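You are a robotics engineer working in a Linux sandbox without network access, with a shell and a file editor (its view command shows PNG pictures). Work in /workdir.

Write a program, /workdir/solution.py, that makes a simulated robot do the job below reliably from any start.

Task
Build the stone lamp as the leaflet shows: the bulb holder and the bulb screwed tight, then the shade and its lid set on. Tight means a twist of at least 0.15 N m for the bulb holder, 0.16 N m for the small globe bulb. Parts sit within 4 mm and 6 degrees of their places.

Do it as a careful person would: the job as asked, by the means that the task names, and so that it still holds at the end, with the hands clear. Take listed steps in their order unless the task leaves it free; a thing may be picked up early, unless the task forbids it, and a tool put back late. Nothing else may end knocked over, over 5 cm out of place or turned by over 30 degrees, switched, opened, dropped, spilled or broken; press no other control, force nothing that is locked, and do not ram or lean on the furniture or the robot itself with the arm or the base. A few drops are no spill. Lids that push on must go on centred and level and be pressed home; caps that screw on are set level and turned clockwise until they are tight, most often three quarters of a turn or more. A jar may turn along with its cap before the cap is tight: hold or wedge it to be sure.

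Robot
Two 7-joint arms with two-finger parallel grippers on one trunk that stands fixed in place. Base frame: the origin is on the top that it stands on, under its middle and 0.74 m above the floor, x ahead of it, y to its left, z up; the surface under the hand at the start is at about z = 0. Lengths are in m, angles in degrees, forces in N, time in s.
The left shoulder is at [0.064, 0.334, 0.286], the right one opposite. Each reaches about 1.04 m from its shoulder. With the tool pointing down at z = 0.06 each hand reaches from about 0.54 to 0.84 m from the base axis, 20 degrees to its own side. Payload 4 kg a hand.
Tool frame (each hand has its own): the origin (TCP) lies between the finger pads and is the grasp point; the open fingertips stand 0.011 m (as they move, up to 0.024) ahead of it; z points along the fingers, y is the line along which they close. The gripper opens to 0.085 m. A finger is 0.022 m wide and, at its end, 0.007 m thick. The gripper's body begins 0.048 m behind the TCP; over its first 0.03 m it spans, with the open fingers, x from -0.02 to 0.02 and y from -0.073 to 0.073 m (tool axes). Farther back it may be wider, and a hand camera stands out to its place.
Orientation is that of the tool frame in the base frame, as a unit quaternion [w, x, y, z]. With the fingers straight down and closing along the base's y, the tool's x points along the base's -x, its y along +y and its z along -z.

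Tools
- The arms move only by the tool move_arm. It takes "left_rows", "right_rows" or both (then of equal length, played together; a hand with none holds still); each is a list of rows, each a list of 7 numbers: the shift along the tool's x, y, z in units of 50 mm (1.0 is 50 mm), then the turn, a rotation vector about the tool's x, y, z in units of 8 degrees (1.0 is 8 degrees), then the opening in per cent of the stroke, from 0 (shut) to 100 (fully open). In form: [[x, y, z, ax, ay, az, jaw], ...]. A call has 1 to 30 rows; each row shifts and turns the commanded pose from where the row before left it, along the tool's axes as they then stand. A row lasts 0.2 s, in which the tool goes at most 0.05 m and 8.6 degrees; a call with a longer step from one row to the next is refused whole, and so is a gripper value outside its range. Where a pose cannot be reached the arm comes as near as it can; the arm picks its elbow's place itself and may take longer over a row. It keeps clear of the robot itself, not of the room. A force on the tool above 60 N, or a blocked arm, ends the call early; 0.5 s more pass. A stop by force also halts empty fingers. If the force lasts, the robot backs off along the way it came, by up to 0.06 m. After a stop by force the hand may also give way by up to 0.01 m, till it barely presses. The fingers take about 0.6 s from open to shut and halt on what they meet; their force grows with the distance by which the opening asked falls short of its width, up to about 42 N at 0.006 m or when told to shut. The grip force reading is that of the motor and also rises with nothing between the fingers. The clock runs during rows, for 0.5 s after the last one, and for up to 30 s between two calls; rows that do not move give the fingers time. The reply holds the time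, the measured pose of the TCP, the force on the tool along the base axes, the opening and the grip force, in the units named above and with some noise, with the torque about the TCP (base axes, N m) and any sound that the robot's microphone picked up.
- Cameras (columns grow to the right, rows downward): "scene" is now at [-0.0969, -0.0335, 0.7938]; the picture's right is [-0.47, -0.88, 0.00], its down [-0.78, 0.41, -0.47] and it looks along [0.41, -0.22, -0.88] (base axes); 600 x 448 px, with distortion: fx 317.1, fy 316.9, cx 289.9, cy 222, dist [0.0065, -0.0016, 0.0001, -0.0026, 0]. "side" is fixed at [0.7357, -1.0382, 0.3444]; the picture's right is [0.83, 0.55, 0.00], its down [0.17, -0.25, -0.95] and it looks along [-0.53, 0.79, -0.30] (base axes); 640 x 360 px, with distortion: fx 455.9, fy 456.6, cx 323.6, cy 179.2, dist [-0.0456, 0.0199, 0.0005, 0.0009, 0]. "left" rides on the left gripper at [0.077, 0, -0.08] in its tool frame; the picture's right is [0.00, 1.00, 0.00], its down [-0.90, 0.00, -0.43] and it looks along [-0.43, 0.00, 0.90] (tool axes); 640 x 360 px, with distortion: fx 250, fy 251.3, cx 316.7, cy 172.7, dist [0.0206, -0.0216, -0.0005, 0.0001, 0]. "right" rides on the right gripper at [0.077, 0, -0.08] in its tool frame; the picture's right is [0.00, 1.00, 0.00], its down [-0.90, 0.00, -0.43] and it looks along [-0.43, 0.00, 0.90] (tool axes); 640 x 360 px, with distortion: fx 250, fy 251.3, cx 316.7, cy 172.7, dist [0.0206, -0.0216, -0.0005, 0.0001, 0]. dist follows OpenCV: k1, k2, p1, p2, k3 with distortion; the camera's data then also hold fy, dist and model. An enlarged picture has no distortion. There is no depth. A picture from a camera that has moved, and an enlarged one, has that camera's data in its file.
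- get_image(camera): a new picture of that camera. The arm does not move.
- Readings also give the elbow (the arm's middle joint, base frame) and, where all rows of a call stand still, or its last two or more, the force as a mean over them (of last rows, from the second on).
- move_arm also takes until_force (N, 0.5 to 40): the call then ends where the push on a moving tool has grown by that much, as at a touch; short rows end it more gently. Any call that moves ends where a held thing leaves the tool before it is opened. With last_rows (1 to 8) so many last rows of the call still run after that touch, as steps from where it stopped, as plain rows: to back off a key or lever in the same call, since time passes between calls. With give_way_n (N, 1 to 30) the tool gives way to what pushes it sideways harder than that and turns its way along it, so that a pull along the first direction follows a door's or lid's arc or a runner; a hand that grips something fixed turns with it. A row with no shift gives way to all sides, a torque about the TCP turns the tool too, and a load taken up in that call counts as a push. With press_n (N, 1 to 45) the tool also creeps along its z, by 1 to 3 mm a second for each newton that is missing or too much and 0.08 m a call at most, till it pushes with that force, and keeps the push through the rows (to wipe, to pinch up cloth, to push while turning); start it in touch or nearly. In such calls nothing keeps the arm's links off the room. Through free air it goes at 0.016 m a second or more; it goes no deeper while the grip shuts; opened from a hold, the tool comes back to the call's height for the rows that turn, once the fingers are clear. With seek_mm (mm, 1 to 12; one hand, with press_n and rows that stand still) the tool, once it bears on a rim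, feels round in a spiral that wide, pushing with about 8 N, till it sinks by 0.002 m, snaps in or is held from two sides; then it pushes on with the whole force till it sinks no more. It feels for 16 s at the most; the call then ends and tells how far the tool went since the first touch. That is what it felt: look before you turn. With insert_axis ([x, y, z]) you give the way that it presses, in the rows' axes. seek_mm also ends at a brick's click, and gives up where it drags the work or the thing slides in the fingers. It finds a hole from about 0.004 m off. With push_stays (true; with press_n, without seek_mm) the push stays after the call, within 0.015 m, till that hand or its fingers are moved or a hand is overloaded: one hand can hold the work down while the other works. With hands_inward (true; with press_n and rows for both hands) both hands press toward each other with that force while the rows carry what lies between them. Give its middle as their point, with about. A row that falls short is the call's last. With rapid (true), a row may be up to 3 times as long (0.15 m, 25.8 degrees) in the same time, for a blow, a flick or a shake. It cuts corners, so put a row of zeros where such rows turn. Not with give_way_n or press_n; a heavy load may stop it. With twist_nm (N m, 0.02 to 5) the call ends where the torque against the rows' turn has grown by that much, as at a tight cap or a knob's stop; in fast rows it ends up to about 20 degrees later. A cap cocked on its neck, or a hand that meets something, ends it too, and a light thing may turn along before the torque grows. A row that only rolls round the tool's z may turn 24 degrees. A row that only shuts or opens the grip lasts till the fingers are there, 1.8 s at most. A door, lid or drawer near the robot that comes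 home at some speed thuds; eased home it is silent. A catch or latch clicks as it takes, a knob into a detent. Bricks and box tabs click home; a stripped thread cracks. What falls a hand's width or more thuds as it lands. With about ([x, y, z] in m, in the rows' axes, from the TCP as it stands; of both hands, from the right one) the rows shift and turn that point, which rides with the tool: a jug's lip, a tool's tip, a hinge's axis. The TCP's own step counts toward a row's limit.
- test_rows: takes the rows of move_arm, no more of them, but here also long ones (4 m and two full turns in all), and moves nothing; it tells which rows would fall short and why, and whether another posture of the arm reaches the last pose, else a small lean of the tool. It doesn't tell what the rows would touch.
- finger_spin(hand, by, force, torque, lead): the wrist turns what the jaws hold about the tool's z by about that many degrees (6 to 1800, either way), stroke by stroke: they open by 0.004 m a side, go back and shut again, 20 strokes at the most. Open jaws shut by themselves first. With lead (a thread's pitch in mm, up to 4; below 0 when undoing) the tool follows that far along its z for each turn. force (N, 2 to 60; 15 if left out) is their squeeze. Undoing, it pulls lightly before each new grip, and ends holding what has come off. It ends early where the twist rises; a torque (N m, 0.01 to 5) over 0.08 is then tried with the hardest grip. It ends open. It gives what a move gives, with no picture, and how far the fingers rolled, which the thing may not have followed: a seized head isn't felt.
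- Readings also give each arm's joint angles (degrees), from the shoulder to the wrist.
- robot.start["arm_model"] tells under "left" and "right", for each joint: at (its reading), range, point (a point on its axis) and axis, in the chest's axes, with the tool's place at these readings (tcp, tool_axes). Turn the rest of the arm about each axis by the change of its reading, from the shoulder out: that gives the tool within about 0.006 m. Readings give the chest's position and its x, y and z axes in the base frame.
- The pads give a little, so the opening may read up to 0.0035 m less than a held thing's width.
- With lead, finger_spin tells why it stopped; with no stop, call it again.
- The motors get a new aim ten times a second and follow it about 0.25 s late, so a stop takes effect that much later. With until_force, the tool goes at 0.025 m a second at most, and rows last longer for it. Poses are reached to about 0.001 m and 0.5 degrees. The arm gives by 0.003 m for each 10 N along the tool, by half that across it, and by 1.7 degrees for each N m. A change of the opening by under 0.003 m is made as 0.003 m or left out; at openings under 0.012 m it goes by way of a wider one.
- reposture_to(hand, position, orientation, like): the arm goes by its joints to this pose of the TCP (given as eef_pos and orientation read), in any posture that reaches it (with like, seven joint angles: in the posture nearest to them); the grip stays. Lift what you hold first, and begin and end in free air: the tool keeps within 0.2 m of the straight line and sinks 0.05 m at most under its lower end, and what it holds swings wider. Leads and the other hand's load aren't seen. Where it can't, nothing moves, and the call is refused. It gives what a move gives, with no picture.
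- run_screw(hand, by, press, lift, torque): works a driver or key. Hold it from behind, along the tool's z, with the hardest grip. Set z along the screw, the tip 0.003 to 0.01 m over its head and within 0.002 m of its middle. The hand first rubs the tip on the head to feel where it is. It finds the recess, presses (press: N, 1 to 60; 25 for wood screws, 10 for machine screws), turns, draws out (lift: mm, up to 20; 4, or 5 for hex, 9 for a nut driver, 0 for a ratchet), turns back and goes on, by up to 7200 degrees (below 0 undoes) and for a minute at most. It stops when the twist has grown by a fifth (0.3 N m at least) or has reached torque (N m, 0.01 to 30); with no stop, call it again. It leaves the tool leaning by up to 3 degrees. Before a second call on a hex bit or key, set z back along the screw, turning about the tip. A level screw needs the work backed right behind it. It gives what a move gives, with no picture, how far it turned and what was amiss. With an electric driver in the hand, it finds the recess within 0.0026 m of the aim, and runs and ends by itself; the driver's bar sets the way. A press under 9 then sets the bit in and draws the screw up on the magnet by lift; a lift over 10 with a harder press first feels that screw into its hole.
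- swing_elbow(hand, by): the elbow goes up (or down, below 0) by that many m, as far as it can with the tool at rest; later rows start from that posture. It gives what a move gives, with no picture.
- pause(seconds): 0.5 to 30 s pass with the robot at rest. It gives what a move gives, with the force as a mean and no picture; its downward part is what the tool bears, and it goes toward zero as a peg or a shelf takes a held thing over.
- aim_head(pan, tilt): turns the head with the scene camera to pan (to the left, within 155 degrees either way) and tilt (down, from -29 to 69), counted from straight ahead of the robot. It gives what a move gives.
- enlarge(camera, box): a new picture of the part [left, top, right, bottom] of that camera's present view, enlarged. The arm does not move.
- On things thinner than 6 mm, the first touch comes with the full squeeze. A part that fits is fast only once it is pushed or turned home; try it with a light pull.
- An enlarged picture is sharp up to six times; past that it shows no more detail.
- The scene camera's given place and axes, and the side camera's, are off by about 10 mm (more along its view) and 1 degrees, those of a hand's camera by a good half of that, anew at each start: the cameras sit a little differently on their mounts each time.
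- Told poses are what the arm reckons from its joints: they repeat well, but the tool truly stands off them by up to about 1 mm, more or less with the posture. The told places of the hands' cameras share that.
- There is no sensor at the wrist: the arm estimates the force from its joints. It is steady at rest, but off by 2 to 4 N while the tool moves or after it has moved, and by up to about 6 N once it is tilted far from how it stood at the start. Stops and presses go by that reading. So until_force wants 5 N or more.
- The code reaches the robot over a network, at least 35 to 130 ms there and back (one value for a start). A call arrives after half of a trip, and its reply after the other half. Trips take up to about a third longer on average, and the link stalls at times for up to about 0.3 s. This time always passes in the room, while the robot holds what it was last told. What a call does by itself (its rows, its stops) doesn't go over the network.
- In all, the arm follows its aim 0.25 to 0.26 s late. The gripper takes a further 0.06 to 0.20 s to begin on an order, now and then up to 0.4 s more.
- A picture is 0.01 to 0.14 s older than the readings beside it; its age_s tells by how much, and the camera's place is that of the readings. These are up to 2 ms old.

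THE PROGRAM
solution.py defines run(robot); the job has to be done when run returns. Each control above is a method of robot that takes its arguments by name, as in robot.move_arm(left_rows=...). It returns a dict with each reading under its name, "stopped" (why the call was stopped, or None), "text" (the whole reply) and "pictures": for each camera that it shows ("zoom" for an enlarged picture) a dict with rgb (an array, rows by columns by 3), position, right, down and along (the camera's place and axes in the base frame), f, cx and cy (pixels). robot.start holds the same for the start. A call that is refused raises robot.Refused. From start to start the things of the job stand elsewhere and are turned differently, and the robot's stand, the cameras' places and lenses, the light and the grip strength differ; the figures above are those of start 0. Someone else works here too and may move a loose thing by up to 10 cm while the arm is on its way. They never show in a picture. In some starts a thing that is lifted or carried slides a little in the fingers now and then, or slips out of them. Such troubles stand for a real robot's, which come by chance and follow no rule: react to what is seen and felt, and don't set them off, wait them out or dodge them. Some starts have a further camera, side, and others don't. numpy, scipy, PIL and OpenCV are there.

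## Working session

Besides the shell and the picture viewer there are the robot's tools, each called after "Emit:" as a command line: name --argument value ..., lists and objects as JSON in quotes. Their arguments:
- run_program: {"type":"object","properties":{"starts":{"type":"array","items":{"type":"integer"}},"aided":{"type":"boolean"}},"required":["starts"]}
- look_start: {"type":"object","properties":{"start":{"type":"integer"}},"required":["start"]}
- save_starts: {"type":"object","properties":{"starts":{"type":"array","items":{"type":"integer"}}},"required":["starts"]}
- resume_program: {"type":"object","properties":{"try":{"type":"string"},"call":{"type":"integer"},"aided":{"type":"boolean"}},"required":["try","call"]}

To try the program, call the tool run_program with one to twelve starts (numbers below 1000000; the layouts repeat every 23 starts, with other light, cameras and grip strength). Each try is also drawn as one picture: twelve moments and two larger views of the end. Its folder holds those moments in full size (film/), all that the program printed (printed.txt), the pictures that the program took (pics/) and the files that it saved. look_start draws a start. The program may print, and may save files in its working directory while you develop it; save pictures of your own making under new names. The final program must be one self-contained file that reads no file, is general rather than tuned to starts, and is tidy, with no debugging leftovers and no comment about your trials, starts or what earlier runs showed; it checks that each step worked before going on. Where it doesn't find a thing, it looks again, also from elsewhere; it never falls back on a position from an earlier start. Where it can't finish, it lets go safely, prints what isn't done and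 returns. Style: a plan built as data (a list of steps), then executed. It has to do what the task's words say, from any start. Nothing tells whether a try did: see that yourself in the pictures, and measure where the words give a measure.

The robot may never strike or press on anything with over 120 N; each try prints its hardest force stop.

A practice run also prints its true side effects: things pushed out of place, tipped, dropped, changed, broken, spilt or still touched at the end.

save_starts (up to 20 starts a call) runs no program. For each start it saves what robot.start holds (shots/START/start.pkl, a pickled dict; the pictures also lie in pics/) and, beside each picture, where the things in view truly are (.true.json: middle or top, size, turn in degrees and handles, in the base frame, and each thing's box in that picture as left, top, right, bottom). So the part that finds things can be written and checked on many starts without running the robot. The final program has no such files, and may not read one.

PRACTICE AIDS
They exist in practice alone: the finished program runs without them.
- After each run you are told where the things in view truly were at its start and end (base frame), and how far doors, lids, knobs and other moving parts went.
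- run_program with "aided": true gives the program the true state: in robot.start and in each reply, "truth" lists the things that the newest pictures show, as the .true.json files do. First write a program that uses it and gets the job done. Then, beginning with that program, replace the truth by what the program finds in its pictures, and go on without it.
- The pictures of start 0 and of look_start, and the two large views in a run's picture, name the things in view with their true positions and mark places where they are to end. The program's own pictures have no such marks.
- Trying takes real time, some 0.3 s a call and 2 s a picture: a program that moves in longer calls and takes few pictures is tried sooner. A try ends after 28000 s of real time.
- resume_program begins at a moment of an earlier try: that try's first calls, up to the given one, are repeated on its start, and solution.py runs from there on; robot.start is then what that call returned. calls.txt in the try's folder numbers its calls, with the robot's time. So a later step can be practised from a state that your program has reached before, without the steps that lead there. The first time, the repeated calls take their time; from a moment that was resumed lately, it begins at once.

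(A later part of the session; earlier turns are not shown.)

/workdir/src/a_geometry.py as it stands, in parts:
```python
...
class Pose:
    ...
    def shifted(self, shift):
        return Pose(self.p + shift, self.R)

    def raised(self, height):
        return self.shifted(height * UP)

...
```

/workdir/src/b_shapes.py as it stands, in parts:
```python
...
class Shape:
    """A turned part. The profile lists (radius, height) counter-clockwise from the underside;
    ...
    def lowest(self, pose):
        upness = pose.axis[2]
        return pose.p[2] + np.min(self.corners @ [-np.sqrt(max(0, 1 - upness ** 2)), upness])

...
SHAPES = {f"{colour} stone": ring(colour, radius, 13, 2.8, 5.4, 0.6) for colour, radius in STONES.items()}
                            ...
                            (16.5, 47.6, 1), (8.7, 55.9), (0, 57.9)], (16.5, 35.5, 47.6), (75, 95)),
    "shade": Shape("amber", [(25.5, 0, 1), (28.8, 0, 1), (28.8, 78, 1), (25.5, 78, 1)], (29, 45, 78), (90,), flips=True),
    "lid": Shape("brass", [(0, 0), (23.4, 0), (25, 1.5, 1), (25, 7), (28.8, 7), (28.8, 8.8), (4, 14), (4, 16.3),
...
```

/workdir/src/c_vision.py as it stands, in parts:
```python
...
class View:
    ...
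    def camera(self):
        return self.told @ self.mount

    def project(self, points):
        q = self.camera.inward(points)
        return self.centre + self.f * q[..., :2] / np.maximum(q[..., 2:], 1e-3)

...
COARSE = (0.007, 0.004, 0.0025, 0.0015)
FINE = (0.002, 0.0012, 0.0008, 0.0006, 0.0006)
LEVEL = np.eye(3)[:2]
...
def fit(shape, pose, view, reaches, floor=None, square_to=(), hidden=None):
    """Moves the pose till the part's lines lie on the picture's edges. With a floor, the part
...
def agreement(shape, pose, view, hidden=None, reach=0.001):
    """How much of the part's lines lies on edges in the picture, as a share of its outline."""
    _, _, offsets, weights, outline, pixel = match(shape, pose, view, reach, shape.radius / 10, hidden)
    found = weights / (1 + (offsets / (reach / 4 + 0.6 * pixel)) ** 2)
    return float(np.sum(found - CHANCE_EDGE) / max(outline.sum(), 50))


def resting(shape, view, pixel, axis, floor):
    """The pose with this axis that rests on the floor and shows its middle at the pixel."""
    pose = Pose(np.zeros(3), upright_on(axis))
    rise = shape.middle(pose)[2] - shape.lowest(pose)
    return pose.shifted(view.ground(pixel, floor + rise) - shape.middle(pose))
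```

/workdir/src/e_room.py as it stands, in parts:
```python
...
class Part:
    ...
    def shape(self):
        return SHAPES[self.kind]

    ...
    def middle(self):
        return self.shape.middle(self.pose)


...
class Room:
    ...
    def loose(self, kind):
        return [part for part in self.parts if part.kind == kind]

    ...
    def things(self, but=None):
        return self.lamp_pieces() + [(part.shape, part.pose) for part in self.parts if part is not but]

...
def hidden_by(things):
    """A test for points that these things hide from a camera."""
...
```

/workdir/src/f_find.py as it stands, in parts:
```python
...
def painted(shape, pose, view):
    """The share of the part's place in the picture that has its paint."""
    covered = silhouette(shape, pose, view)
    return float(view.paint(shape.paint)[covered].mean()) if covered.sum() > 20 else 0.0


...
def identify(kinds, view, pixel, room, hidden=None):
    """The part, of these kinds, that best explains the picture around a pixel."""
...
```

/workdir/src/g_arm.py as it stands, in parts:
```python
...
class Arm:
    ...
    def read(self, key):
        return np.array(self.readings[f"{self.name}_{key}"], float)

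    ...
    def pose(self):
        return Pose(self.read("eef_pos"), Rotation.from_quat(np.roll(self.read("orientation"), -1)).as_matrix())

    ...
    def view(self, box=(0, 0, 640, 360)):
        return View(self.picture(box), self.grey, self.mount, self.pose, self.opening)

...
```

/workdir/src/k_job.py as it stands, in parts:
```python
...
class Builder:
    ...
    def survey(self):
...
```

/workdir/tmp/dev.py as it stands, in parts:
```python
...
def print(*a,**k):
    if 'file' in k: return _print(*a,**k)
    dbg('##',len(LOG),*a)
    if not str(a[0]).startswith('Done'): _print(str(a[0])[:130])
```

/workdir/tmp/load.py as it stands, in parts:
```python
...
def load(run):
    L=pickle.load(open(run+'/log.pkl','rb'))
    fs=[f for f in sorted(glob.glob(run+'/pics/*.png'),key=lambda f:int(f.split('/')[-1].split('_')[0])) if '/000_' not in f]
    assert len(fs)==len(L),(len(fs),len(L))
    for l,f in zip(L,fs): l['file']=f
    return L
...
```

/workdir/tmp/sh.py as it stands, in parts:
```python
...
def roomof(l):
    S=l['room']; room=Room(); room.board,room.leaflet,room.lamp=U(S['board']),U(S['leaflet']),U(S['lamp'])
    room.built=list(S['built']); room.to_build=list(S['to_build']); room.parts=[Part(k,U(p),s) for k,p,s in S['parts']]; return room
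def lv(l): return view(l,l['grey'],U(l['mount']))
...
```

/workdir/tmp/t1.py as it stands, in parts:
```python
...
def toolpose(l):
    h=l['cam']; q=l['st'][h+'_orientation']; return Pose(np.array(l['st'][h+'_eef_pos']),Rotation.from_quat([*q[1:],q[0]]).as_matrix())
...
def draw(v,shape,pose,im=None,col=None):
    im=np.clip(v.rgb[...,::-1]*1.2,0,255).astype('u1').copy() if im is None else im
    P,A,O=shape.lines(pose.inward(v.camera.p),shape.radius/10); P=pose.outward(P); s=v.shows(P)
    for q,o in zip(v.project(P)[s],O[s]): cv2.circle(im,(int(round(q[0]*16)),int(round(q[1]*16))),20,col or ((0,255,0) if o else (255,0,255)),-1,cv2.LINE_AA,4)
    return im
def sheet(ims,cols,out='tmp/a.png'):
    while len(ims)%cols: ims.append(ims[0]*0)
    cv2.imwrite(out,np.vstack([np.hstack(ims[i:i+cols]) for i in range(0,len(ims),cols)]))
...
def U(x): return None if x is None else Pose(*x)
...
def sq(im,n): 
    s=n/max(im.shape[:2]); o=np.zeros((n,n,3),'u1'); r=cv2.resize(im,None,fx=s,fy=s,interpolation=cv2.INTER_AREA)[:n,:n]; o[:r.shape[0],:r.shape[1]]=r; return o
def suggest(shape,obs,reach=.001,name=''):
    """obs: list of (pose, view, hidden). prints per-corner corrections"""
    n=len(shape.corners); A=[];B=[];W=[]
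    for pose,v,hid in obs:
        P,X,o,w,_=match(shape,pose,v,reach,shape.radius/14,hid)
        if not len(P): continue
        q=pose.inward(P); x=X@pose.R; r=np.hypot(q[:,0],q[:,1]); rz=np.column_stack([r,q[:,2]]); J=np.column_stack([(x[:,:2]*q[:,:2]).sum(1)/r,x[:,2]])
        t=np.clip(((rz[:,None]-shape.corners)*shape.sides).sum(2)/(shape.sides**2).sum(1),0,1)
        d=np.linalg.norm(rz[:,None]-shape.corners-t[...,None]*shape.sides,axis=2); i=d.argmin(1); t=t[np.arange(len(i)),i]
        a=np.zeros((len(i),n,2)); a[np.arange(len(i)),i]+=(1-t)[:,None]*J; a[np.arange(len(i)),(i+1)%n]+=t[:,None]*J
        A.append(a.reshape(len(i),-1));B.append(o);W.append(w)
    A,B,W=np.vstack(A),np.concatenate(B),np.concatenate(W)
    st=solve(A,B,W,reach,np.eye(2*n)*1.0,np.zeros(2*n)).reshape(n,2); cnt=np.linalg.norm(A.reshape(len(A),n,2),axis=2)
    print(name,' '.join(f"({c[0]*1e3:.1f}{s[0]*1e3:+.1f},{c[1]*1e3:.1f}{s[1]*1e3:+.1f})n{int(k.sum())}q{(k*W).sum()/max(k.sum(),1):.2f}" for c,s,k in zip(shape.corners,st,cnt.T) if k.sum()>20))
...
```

```bash
cd /workdir && cat > tmp/t27.py <<'E'
exec(open('tmp/sh.py').read().split("if __name__")[0])
L=load('runs/'+sys.argv[1])
for i in range(int(sys.argv[2]),int(sys.argv[3])): print(i,L[i]['by'],L[i]['cam'],np.round(L[i]['box']),np.round(L[i]['st'][L[i]['cam']+'_eef_pos'],3))
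E
python3 tmp/t27.py 032_start6 178 192; python3 tmp/sh.py 032_start6 4 180 181 183 184 492r 492 493r 493
```

```text
178 ['inspect', 'screw', 'run'] left [259.  76. 370. 186.] [0.313 0.034 0.316]
179 ['scan', 'aim', 'fetch'] right [  0   0 640 360] [ 0.372 -0.407  0.132]
180 ['examine', 'aim', 'fetch'] right [232.  88. 396. 252.] [ 0.372 -0.407  0.132]
181 ['scan', 'aim', 'fetch'] right [  0   0 640 360] [ 0.372 -0.407  0.132]
182 ['examine', 'scan', 'aim'] right [246. 106. 387. 247.] [ 0.372 -0.407  0.132]
183 ['examine', 'scan', 'aim'] right [246. 103. 388. 245.] [ 0.372 -0.407  0.132]
184 ['examine', 'scan', 'aim'] right [246. 107. 387. 248.] [ 0.372 -0.407  0.132]
185 ['examine', 'scan', 'aim'] right [246. 107. 387. 248.] [ 0.372 -0.407  0.132]
186 ['scan', 'search', 'choose'] right [  0   0 640 360] [ 0.414 -0.498  0.286]
187 ['examine', 'scan', 'search'] right [196. 138. 284. 226.] [ 0.414 -0.498  0.286]
188 ['examine', 'scan', 'search'] right [196. 138. 284. 226.] [ 0.414 -0.498  0.286]
189 ['examine', 'scan', 'search'] right [196. 138. 284. 226.] [ 0.414 -0.498  0.286]
190 ['scan', 'search', 'choose'] right [  0   0 640 360] [ 0.264 -0.247  0.284]
191 ['examine', 'scan', 'search'] right [369.  11. 482. 124.] [ 0.264 -0.247  0.284]
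```

View /workdir/tmp/a.png

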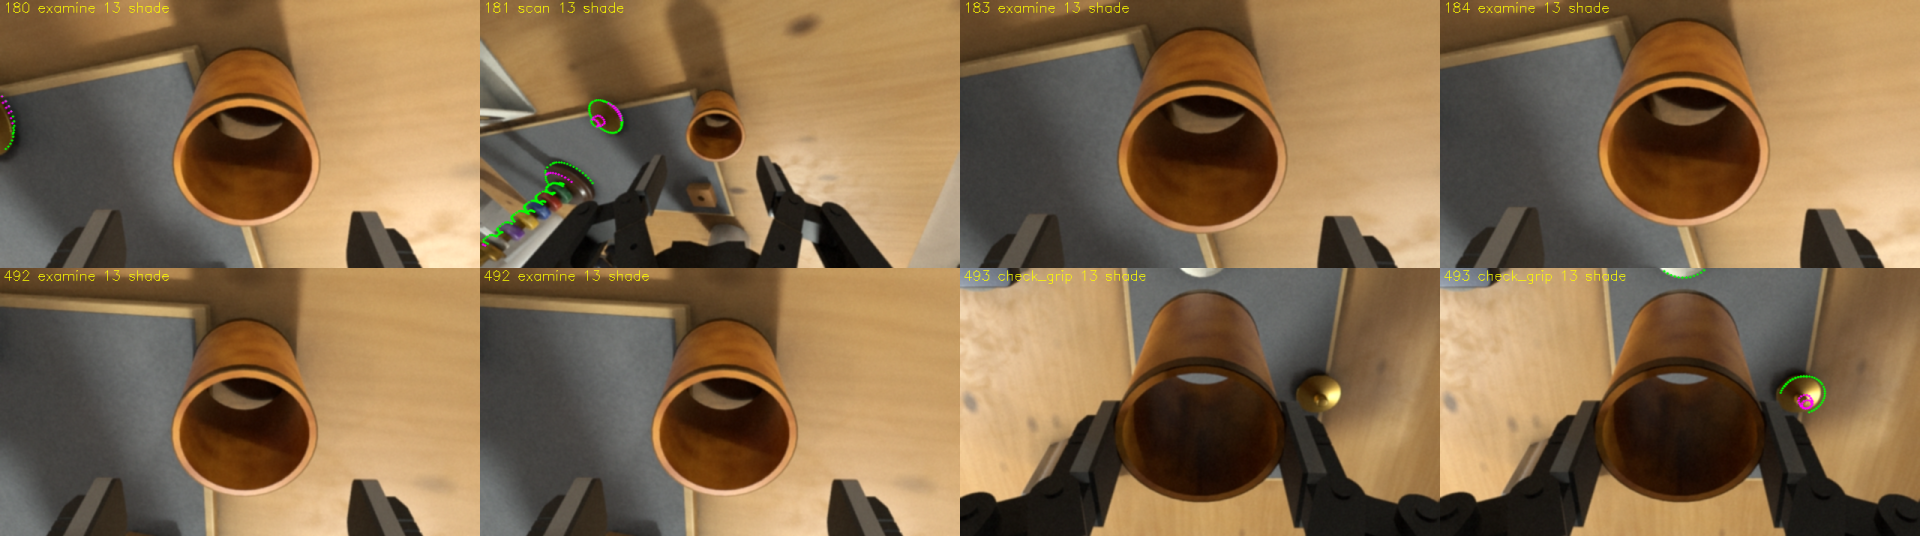

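```bash
cd /workdir && cat > tmp/t28.py <<'E'
exec(open('tmp/sh.py').read().split("if __name__")[0])
L=load('runs/032_start6'); ims=[]; sh=SHAPES['shade']
for i in (180,183,187,191,492,511):
    l=L[i]; v=lv(l); room=roomof(l); room.parts=[p for p in room.parts if p.kind!='shade']
    t=[t for t in things(l) if 'lamp shade' in t['name']][0]
    part=identify(['shade'],v,v.project(np.array(t['centre'])),room,hidden_by(room.things()))
    print(i,t['tilt'],t.get('size'),round(part.pose.tilt),np.round((part.middle-t['centre'])*1e3,1),round(part.score,2),round(agreement(sh,part.pose,v),2),round(painted(sh,part.pose,v),2))
    ims.append(sq(draw(v,sh,part.pose),420))
for i in (493,512):
    l=L[i]; v=lv(l); t=[t for t in things(l) if 'lamp shade' in t['name']][0]; place=toolpose(l)@U(l['held'][1])
    for s,r in ((place, FINE), (place, COARSE + FINE), (place.raised(-0.006), COARSE + FINE)):
        p=fit(sh,s,v,r,square_to=[v.tool.R[:,1]]); print(i,round(p.tilt),t['tilt'],np.round((sh.middle(p)-t['centre'])*1e3,1),round(agreement(sh,p,v),2))
    ims.append(sq(draw(v,sh,p),420))
sheet(ims,4)
E
python3 tmp/t28.py; cat tmp/dry0.txt
```

```text
180 14 [0.058, 0.058, 0.078] 12 [-2.2  3.1 -1. ] 0.16 0.2 0.58
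183 14 [0.058, 0.058, 0.078] 12 [-2.4  3.1 -1. ] 0.15 0.19 0.59
187 14 [0.058, 0.058, 0.078] 12 [-1.   2.8 -1. ] 0.19 0.24 0.62
191 14 [0.058, 0.058, 0.078] 14 [-3.5  2.4 -0.3] 0.25 0.28 0.69
492 14 [0.058, 0.058, 0.078] 12 [-0.8  2.2 -0.9] 0.1 0.13 0.58
511 0 [0.058, 0.058, 0.078] 0 [ 1.3 -0.7  0. ] 0.24 0.35 0.43
493 0 0 [-0.1 -2.4 15. ] 0.09
493 1 0 [-0.  -2.2 13.1] 0.09
493 1 0 [-0.1 -2.3  2.2] 0.11
512 1 0 [ 1.1 -0.2  2.6] 0.12
512 1 0 [-0.1 -0.6 -3.7] 0.34
512 1 0 [-0.1 -0.6 -3.7] 0.34
```

View /workdir/tmp/a.png

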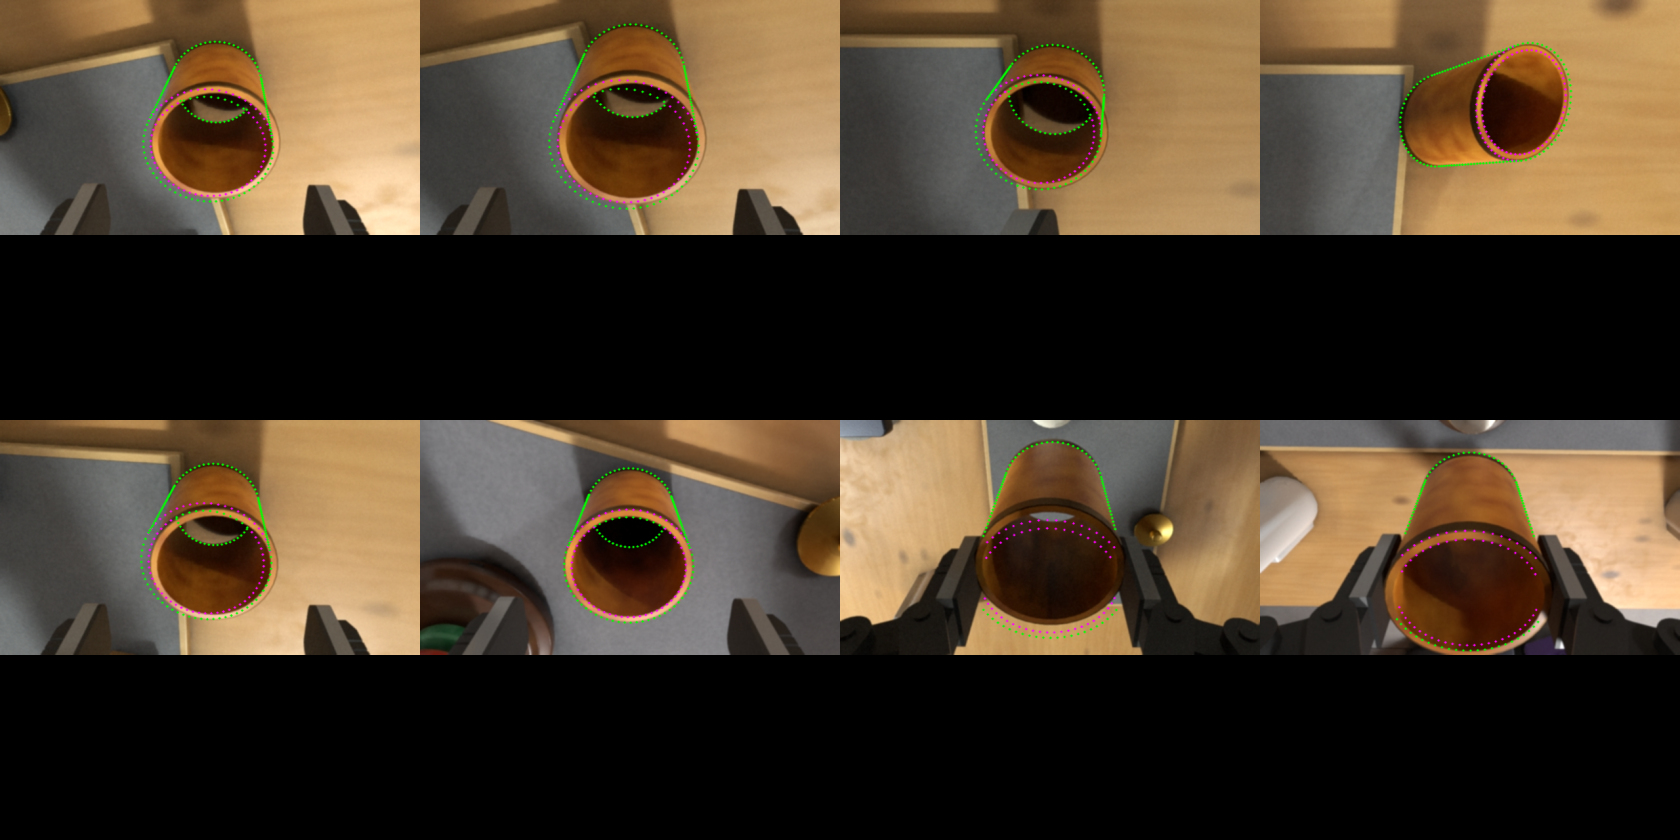

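```bash
cd /workdir && cat > tmp/t29.py <<'E'
exec(open('tmp/sh.py').read().split("if __name__")[0])
L=load('runs/032_start6'); ims=[]; sh=SHAPES['shade']
for i in (511,512,516):
    l=L[i]; v=lv(l); t=[t for t in things(l) if 'lamp shade' in t['name']][0]; print(t)
    p=Pose(np.array(t['centre'])-[0,0,.039]); a=np.clip(v.rgb[...,::-1]*1.5,0,255).astype('u1'); h=a.shape[1]//2
    ims.append(np.vstack([a[:,h-200:h+200],draw(v,sh,p,a.copy())[:,h-200:h+200]]))
cv2.imwrite('tmp/a.png',cv2.resize(np.hstack(ims),None,fx=1.4,fy=1.4))
E
python3 tmp/t29.py; cat tmp/dry0.txt
```

```text
{'name': 'amber lamp shade', 'centre': [0.372, -0.058, 0.051], 'size': [0.058, 0.058, 0.078], 'yaw': -76.0, 'tilt': 0, 'foot_top_z': [0.012, 0.09]}
{'name': 'amber lamp shade', 'centre': [0.197, 0.035, 0.301], 'size': [0.058, 0.058, 0.078], 'yaw': -90.0, 'tilt': 0, 'foot_top_z': [0.262, 0.34]}
{'name': 'amber lamp shade', 'centre': [0.247, 0.034, 0.205], 'size': [0.058, 0.058, 0.078], 'yaw': -94.0, 'tilt': 0, 'foot_top_z': [0.166, 0.244]}
0 34s r1405 <7,0s>
1 40s r1458 <8,0s> <5,0s>
```

View /workdir/tmp/a.png

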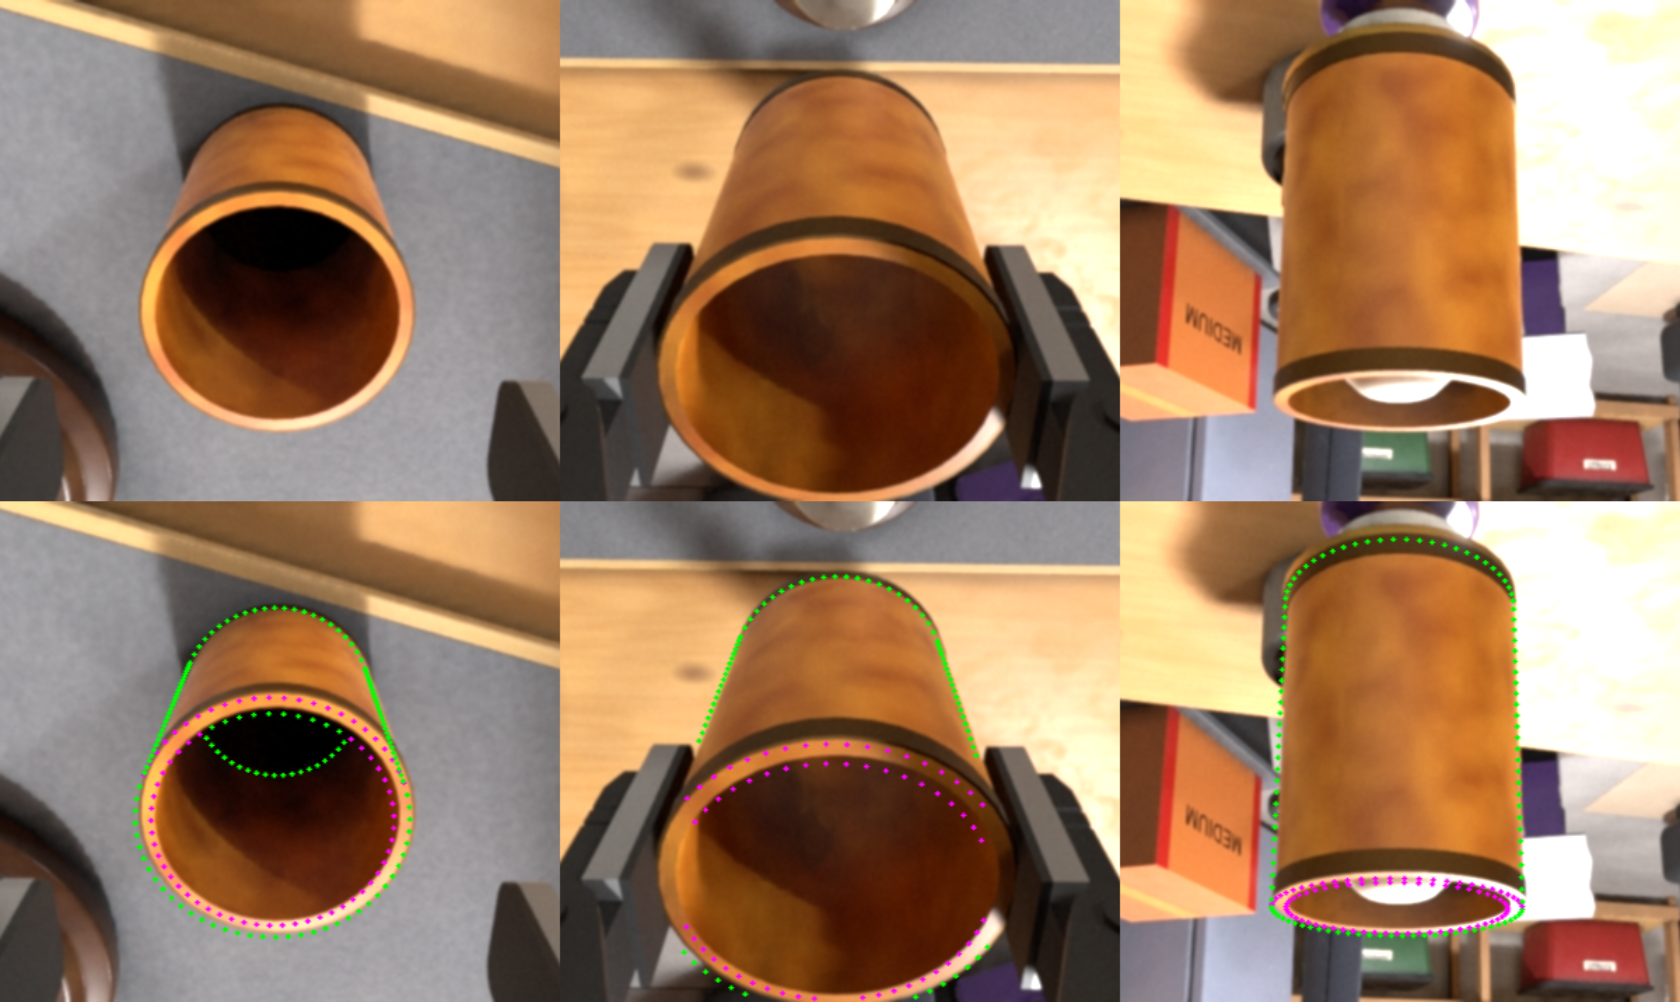

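```bash
cd /workdir && python3 - <<'E'
import re
s=open('src/b_shapes.py').read()
s=s.replace('''    "shade": Shape("amber", [(25.5, 0, 1), (28.8, 0, 1), (28.8, 78, 1), (25.5, 78, 1)], (29, 45, 78), (90,), flips=True),''','''    "shade": Shape("amber", [(25.5, 0, 1), (28.9, 0, 1), (28.9, 5, 1), (28.9, 73, 1), (28.9, 78, 1), (25.5, 78, 1)],
                   (29, 45, 78), (90,), flips=True),''')
open('src/b_shapes.py','w').write(s)
s=open('src/c_vision.py').read()
s=s.replace('''def resting(shape''','''def polish(shape, pose, view, floor=None, square_to=(), hidden=None):
    """Fits again from a little to each side, since a line may have settled on its neighbour's edge."""
    best = agreement(shape, pose, view, hidden)
    for _ in range(3):
        starts = [pose.shifted(0.003 * way) for way in np.vstack([view.camera.R.T[:2], -view.camera.R.T[:2]])]
        trials = [fit(shape, start, view, FINE[:1] + FINE, floor, square_to, hidden) for start in starts]
        score, trial = max(((agreement(shape, trial, view, hidden), trial) for trial in trials), key=lambda pair: pair[0])
        if score < best + 0.02:
            break
        best, pose = score, trial
    return pose


def resting(shape''')
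open('src/c_vision.py','w').write(s)
E
ls runs | tail -30 | tr '\n' ' '
cat > tmp/t30.py <<'E'
exec(open('tmp/sh.py').read().split("if __name__")[0])
import glob
sh=SHAPES['shade']; obs=[]; ims=[]
for r in sorted(glob.glob('runs/0[23][0-9]_start*')):
    try: L=load(r)
    except Exception: continue
    n=0
    for i,l in enumerate(L):
        if 'by' not in l or 'room' not in l or 'shade' not in l['tag']: continue
        if l['by'][:2]==['examine','aim'] and n<3:
            n+=1; v=lv(l); room=roomof(l); p0=room.loose('shade')
            if not p0: continue
            room.parts=[p for p in room.parts if p.kind!='shade']; hid=hidden_by(room.things())
            part=identify(['shade'],v,v.project(p0[0].middle),room,hid); p=part.pose; fl=sh.lowest(p)
            q=polish(sh,p,v,fl,LEVEL if p.tilt<1 else (),hid)
        elif l['by'][0]=='check_grip':
            v=lv(l); place=toolpose(l)@U(l['held'][1]); hid=None; sqr=[v.tool.R[:,1]]
            p=max([fit(sh,s,v,rr,square_to=sqr) for s,rr in ((place, FINE), (place, COARSE + FINE), (place.raised(-0.006), COARSE + FINE))],key=lambda p:agreement(sh,p,v))
            q=polish(sh,p,v,None,sqr)
        else: continue
        t=[t for t in things(l) or [] if 'lamp shade' in t['name']]
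        print(r[5:],i,l['by'][0],round(agreement(sh,p,v,hid),2),round(agreement(sh,q,v,hid),2),round(painted(sh,q,v),2),round(q.tilt),t and (t[0]['tilt'],np.round((sh.middle(q)-t[0]['centre'])*1e3,1).tolist()))
        obs.append((q,v,hid))
suggest(sh,obs,.0015); 
E
OMP_NUM_THREADS=1 python3 tmp/t30.py; cat tmp/dry0.txt
```

```text
017_start0 018_start4 019_start0 019_start2 019_start3 019_start6 019_start8 020_start0 020_start4 021_start0 021_start4 022_start4 023_start4 024_start5 025_start4 026_start4 027_start0 027_start1 027_start2 028_start0 029_start0 030_start0 031_start0 032_start16 032_start17 032_start3 032_start6 032_start7 032_start8 033_start17 021_start4 138 examine 0.36 0.36 0.65 18 []
021_start4 139 check_grip 0.64 0.64 0.7 2 []
021_start4 141 check_grip 0.62 0.62 0.73 0 []
027_start0 139 examine 0.54 0.54 0.51 0 []
027_start0 140 check_grip 0.63 0.63 0.7 1 []
027_start1 137 examine 0.46 0.46 0.5 0 []
027_start1 138 check_grip 0.59 0.59 0.65 0 []
027_start1 140 check_grip 0.63 0.63 0.66 0 []
027_start2 160 examine 0.57 0.57 0.55 0 []
027_start2 161 check_grip 0.46 0.46 0.59 0 []
032_start16 154 examine 0.37 0.37 0.43 0 (0, [0.8, 0.8, 0.0])
032_start16 155 check_grip 0.46 0.46 0.61 2 (1, [-1.6, 1.7, -2.2])
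032_start16 157 check_grip 0.41 0.41 0.61 0 (1, [-0.6, 1.7, -1.5])
032_start3 161 examine 0.63 0.63 0.64 0 (0, [-0.1, 0.3, 0.0])
032_start3 162 check_grip 0.62 0.62 0.78 0 (0, [-0.3, 1.0, 0.1])
032_start6 180 examine 0.21 0.25 0.57 14 (14, [-2.5, 1.3, -0.2])
032_start6 193 examine 0.2 0.23 0.57 14 (14, [-2.2, 0.9, -0.1])
032_start6 206 examine 0.21 0.27 0.56 14 (14, [-2.5, 0.8, -0.1])
032_start6 493 check_grip 0.23 0.48 0.6 2 (0, [-0.2, -3.0, -5.1])
032_start6 512 check_grip 0.42 0.42 0.6 1 (0, [-0.3, -0.6, -3.9])
032_start6 514 check_grip 0.41 0.41 0.61 0 (1, [-1.0, -0.1, -4.9])
032_start8 144 examine 0.6 0.6 0.51 0 (0, [-0.1, 0.0, 0.0])
032_start8 145 check_grip 0.57 0.57 0.64 0 (1, [-0.7, 0.4, 0.1])
0 34s r1405 <7,0s>
1 40s r1458 <8,0s> <5,0s>
2 35s r1396 <6,0s>
3 31s r1605 <8,0s> <8,0s> <6,0s> <3,0s>Traceback (most recent call last):
  File "/workdir/tmp/t30.py", line 24, in <module>
    suggest(sh,obs,.0015);
    ~~~~~~~^^^^^^^^^^^^^^
  File "<string>", line 41, in suggest
ValueError: too many values to unpack (expected 5)
```

```bash
cd /workdir && sed -i 's/P,X,o,w,_=match/P,X,o,w,*_=match/' tmp/t1.py && OMP_NUM_THREADS=1 python3 tmp/t30.py | tail -1; for r in 3 6 8 16; do echo == $r; awk '/^[0-9]+ /{h=$0; sub(/ pic.*/,"",h)} /grip pic/{e=$0; sub(/.*err /,"",e); sub(/ tilt.*/,"",e); printf "%s %s; ", substr(h,1,6) substr(h,length(h)-1), e}' runs/032_start$r/dbg.txt; echo; done; cat tmp/t26.py
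```

```text
 (25.5-0.0,0.0-0.1)n250q0.55 (28.9-0.1,0.0+0.4)n815q0.61 (28.9+0.0,5.0-0.2)n1511q0.42 (28.9-0.2,73.0-0.4)n1219q0.48 (28.9-0.1,78.0+0.0)n1523q0.60 (25.5+0.0,78.0+0.0)n1539q0.44
== 3
0 greeht [-1.0, -0.8, 0.6]; 1 spacht [-0.6, 0.9, 0.5]; 1 spacht [-0.4, 0.1, 0.9]; 2 red ht [-1.0, -0.3, 0.3]; 3 spacft [1.9, -0.2, 0.3]; 4 blueht [-1.1, 0.1, 0.2]; 5 spacht [0.6, -0.0, -0.3]; 6 yellht [-1.6, 0.3, 0.3]; 7 spacft [0.7, 0.9, -0.3]; 8 purpht [-0.4, 0.1, 0.5]; 9 spacft [1.8, 0.1, -1.0]; 10 whiht [-1.0, -0.2, 0.4]; 11 holft [1.9, 0.8, 0.5]; 12 bulft [0.6, 0.9, 1.0]; 13 shaht [-0.1, 1.1, 0.1]; 14 lidht [-1.0, 0.2, 0.2]; 
== 6
0 greeht [0.0, 0.9, -4.8]; 0 greeht [-0.2, 0.9, -4.3]; 1 spacft [0.9, -0.8, -0.2]; 2 red ht [-0.3, 0.9, -3.6]; 2 red ht [-0.0, 1.3, -3.7]; 3 spacft [0.5, -0.6, 0.5]; 4 blueht [-0.7, 1.7, -3.7]; 4 blueht [-0.7, 1.6, -4.3]; 5 spacft [0.7, -0.3, -0.5]; 6 yellht [-0.1, 1.5, -3.7]; 6 yellht [-0.1, 1.2, -4.0]; 7 spacft [1.3, -2.2, -4.7]; 7 spacft [0.9, -1.1, -0.7]; 7 spacft [0.8, -0.9, -0.3]; 8 purpft [-0.1, -0.2, -0.2]; 8 purpft [0.4, -0.3, -0.4]; 9 spacft [1.0, -0.8, -0.6]; 10 whiht [0.3, 1.5, -4.0]; 10 whiht [-0.2, 1.9, -3.4]; 11 holft [1.6, 0.1, 0.7]; 12 bulft [11.1, 4.1, 1.6]; 12 bulft [19.1, 8.9, 3.6]; 12 bulft [4.4, -1.0, 1.4]; 12 bulft [4.2, 1.2, -0.3]; 13 shaft [-0.1, -0.6, -3.7]; 13 shaft [-0.7, -0.1, -4.6]; 14 lidht [-1.5, -0.8, -3.2]; 14 lidht [-1.6, -0.8, -3.8]; 
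== 8
0 greeft [1.4, 0.4, -0.5]; 1 spacht [-0.9, -0.2, -0.7]; 2 red ht [-0.6, -0.1, 0.8]; 3 spacft [2.0, 0.5, -1.6]; 3 spacft [1.5, 0.8, -1.3]; 4 blueft [0.9, 0.4, 0.2]; 5 spacft [1.6, 1.0, -0.2]; 6 yellft [1.2, 1.1, -0.2]; 6 yellft [1.1, 1.4, 0.1]; 7 spacht [0.0, -0.7, 0.1]; 8 purpft [1.0, 0.0, -0.2]; 9 spacht [-0.6, 0.2, 0.5]; 10 whift [1.5, 0.5, -0.7]; 10 whift [1.5, 0.5, -1.1]; 11 holht [-0.9, 0.9, 0.1]; 12 bulft [0.9, 1.3, 0.9]; 13 shaht [-1.3, 0.1, -0.2]; 14 lidht [-0.4, 0.9, 0.7]; 
== 16
0 greeft [1.2, 0.2, 0.1]; 1 spacft [1.8, 0.6, -0.2]; 2 red ht [-1.1, 0.5, -0.7]; 3 spacht [-1.0, 0.9, -0.9]; 4 blueft [1.7, -0.0, 0.4]; 4 blueft [1.9, 0.4, 0.3]; 5 spacft [1.7, 0.6, -1.1]; 6 yellft [1.1, 0.0, 0.2]; 7 spacht [-0.5, 1.1, -4.6]; 7 spacht [-1.6, 1.2, -2.9]; 8 purpht [0.0, 0.6, -0.3]; 9 spacft [1.1, 1.9, -1.9]; 10 whift [1.2, 0.6, 0.0]; 11 holft [1.5, 0.0, 0.2]; 12 bulft [2.5, 1.2, 1.0]; 12 bulft [2.1, 1.3, 0.9]; 13 shaht [-0.6, 1.2, -1.3]; 13 shaht [-0.5, 1.7, -1.4]; 14 lidht [0.1, 0.1, -1.4]; 
exec(open('tmp/sh.py').read().split("if __name__")[0])
np.set_printoptions(suppress=True,linewidth=200)
def one(run):
    L=load(run); out=run[5:]
    for h in ('left','right'):
        C=[l for l in L if l['by'][0]=='calibrate' and l['cam']==h]
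        if len(C)%3!=1: return out+' old'
        room=roomof(C[0]); arm=armof(C[0],room); st=[]; places=[]
        for k in range(0,len(C)-1,3):
            V=[lv(l) for l in C[k:k+3]]; align_lamp(room,V[:1],(0.024,0.016,0.01,0.006,0.004,0.002)); st.append(V); places.append(room.lamp.p); room.lamp=Pose(np.mean(places,axis=0))
        m=room.lamp.p; sc=fit_mount(arm,st,lv(C[-1]))
        out+=f" | {h[0]} n{len(st)} spread {np.linalg.norm(np.array(places)-room.lamp.p,axis=1).max()*1e3:.0f} mean {np.linalg.norm(m-room.lamp.p)*1e3:.0f} lamp {(room.lamp.p[:2]*1e3).round(1)} mount {(arm.mount.p*1e3).round(1)} worst {sc:.2f}"
    return out
import glob,multiprocessing as mp
with mp.Pool(4) as P:
    for o in P.map(one,sorted(sum([glob.glob('runs/'+a+'_*') for a in sys.argv[1:]],[]))): print(o)
```

```bash
cd /workdir && sed -i 's/(28.9, 0, 1), (28.9, 5, 1), (28.9, 73, 1), (28.9, 78, 1)/(28.8, 0, 1), (28.8, 5, 1), (28.8, 73, 1), (28.8, 78, 1)/' src/b_shapes.py && sed -i 's/mp.Pool(4)/mp.Pool(2)/' tmp/t26.py && OMP_NUM_THREADS=1 python3 tmp/t26.py 032; python3 - <<'E'
import pickle,numpy as np
for r in (3,6,8,16):
    S=pickle.load(open(f'/workdir/runs/032_start{r}/survey.pkl','rb')); print(r,{k:np.round(v['mount'][0]*1e3,1).tolist() for k,v in S['arms'].items()},np.round(S['lamp'][0]*1e3,1))
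E
grep -A16 "^12 bulb" runs/032_start6/dbg.txt | cut -c1-170; grep -A8 "^12 bulb" runs/032_start3/dbg.txt | cut -c1-170
```

```text
032_start16 | l n6 spread 5 mean 1 lamp [ 246.6 -214.7] mount [ 0.1 -0.6  6.1] worst 0.37 | r n6 spread 10 mean 1 lamp [ 244.8 -213.8] mount [5.9 0.5 5.9] worst 0.23
032_start17 | l n6 spread 6 mean 0 lamp [244.6  85.9] mount [3.1 0.3 4.3] worst 0.36 | r n6 spread 12 mean 2 lamp [245.1  84.9] mount [-5.5 -3.8 -8.1] worst 0.38
032_start3 | l n6 spread 7 mean 0 lamp [245.9  85.3] mount [-3.8  3.6  5.9] worst 0.41 | r n6 spread 8 mean 1 lamp [244.8  85. ] mount [ 3.6 -1.5 -3.7] worst 0.35
032_start6 | l n6 spread 5 mean 0 lamp [245.7  34. ] mount [0.7 2.6 0.3] worst 0.35 | r n6 spread 13 mean 2 lamp [244.8  35.6] mount [  2.7  -3.9 -18.9] worst 0.35
032_start7 | l n6 spread 9 mean 3 lamp [ 244.7 -216.1] mount [  2.1  -3.  -11.6] worst 0.38 | r n6 spread 4 mean 0 lamp [ 245.5 -215. ] mount [-2.  -1.6  1.1] worst 0.33
032_start8 | l n6 spread 6 mean 1 lamp [ 245.3 -214.2] mount [-2.2 -0.8  8.9] worst 0.39 | r n6 spread 5 mean 1 lamp [ 244.4 -214.8] mount [-1.5  0.3  8.8] worst 0.31
3 {'left': [-3.8, 3.6, 5.9], 'right': [3.6, -1.5, -3.7]} [244.8  85.1  12. ]
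6 {'left': [0.7, 2.6, 0.3], 'right': [4.3, -2.7, -15.4]} [244.8  38.4  12. ]
8 {'left': [-2.2, -0.8, 8.9], 'right': [-1.5, 0.3, 8.8]} [ 244.4 -214.8   12. ]
16 {'left': [0.1, -0.6, 6.1], 'right': [5.9, 0.5, 5.9]} [ 244.8 -213.8   12. ]
12 bulb left pic 163 at [286.6, -350.2, 26.6] tilt 77 score 0.37 lean -60.0 slant 20 cost 0.43 slack 28 err [1.6, 0.8, 1.6] tilt 77/75
   lamp pic 164 moved [1.2, -0.7] score 0.32 err [0.5, -1.1]
   grip pic 165 open 32.9 moved [4.2, 2.1, -9.4] lean -57.3 err [11.1, 4.1, 1.6] tilt 3/3
   lamp pic 166 moved [0.1, 0.7] score 0.18 err [0.5, -0.5]
   lamp pic 167 moved [1.0, -0.2] score 0.33 err [1.5, -0.7]
   grip pic 168 open 32.9 moved [-0.6, -0.6, -3.8] lean -43.3 err [19.1, 8.9, 3.6] tilt 14/1
   lamp pic 169 moved [0.7, 1.3] score 0.27 err [2.2, 0.6]
   grip pic 170 open 32.9 moved [0.2, -0.6, 7.9] lean -64.3 err [4.4, -1.0, 1.4] tilt 21/14
   lamp pic 171 moved [0.2, -0.9] score 0.41 err [2.3, -0.3]
   grip pic 172 open 32.9 moved [-0.8, 0.3, 0.6] lean -62.8 err [4.2, 1.2, -0.3] tilt 2/7
   lamp pic 173 moved [-0.1, 0.9] score 0.24 err [2.3, 0.6]
   ! left move_arm ['until_force'] 1100.8 stopped in row 5 (left hand): the force on the tool changed by as much  [256.8, 40.6, 247.8] 
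   ! left move_arm ['press_n', 'seek_mm', 'insert_axis'] 1107.1 stopped in row 10 (left hand): it sank and bears again, or is held fro  [257.2, 40.7, 240.0] 
   release z 179.0 F [-1.8 -0.7 -1.9]
   inspect pic 174 seated ['m0.46 off1.8 dz1.5 tilt3.2']
## 175 Done: put the bulb on.
   lamp pic 175 moved [-1.7, -0.8] score 0.51 err [0.6, -0.1]
12 bulb right pic 141 at [229.0, -62.3, 26.2] tilt 74 score 0.33 lean -60.0 slant 20 cost 0.55 slack 9 err [-0.0, -1.3, 1.2] tilt 74/75
   lamp pic 142 moved [-0.9, 0.0] score 0.32 err [-0.8, 0.3]
## 144 Trying again to put the bulb on: the bulb does not sit in the fingers as it was taken.
   ! right move_arm ['until_force'] 960.3 stopped in row 13 (right hand): the force on the tool changed by as mu  [353.8, 9.1, 43.1] 
   release z 5.5 F [-0.9  0.4  1.3]
   inspect pic 148 not on the lamp ['m-0.01 off6.9 dz5.8 tilt6.9', 'm-0.01 off5.8 dz4.8 tilt5.5', 'm-0.02 off3.5 dz2.1 tilt10.9']
## 151 Trying again to put the bulb on: it is not on the lamp.
12 bulb left pic 152 at [371.3, 10.8, 26.3] tilt 75 score 0.47 lean -60.0 slant 16 cost 0.43 slack 17 err [-0.7, 0.8, 0.3] tilt 75/76
   lamp pic 153 moved [1.7, 0.2] score 0.38 err [0.9, 0.5]
   grip pic 154 open 32.3 moved [0.5, -0.2, -1.9] lean -61.6 err [0.6, 0.9, 1.0] tilt 1/1
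   lamp pic 155 moved [1.3, 1.7] score 0.37 err [2.2, 2.2]
   ! left move_arm ['until_force'] 1006.1 stopped in row 6 (left hand): the force on the tool changed by as much  [255.1, 94.9, 240.1] 
   release z 179.9 F [-3.7 -3.6 -3.2]
   inspect pic 156 seated ['m0.39 off1.9 dz1.7 tilt1.4']
## 157 Done: put the bulb on.
   lamp pic 157 moved [-1.1, -1.4] score 0.64 err [1.1, 0.8]
```

```bash
cd /workdir && cat > tmp/t31.py <<'E'
exec(open('tmp/sh.py').read().split("if __name__")[0])
sh=SHAPES['bulb']; ims=[]
for r,I in (('032_start6',(165,168,170,172)),('032_start3',(143,154)),('032_start16',None),('032_start8',None)):
    L=load('runs/'+r)
    I=I or [i for i,l in enumerate(L) if l['by'][0]=='check_grip' and 'bulb' in l['tag']][:1]
    for i in I:
        l=L[i]; v=lv(l); place=toolpose(l)@U(l['held'][1]); t=[t for t in things(l) if 'globe' in t['name']][0]
        im=draw(v,sh,place,col=(255,0,0))
        if L[i+1]['held']: im=draw(v,sh,toolpose(l)@U(L[i+1]['held'][1]),im)
        q=v.project(np.array(t['centre'])); cv2.circle(im,tuple(q.astype(int).tolist()),4,(0,0,255),-1)
        print(r,i,im.shape,t['tilt'],round(place.tilt),np.round((sh.middle(place)-t['centre'])*1e3,1)); h=im.shape[1]//2; ims.append(sq(im[:,h-220:h+220],470))
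sheet(ims,4)
E
python3 tmp/t31.py
```

```text
032_start6 165 (358, 640, 3) 3 0 [0.  0.1 0.5]
032_start6 168 (358, 640, 3) 1 1 [10.8  3.4  1.8]
032_start6 170 (358, 640, 3) 14 0 [20.  -1.6  9.2]
032_start6 172 (358, 640, 3) 7 0 [ 4.1  1.5 -0.7]
032_start3 143 (358, 640, 3) 1 0 [0.5 1.5 1.7]
032_start3 154 (358, 640, 3) 1 0 [ 0.  -0.1  0.5]
032_start16 145 (358, 640, 3) 1 0 [ 0.6  0.4 -0.2]
032_start8 137 (358, 640, 3) 1 0 [ 0.1 -0.2  2.5]
```

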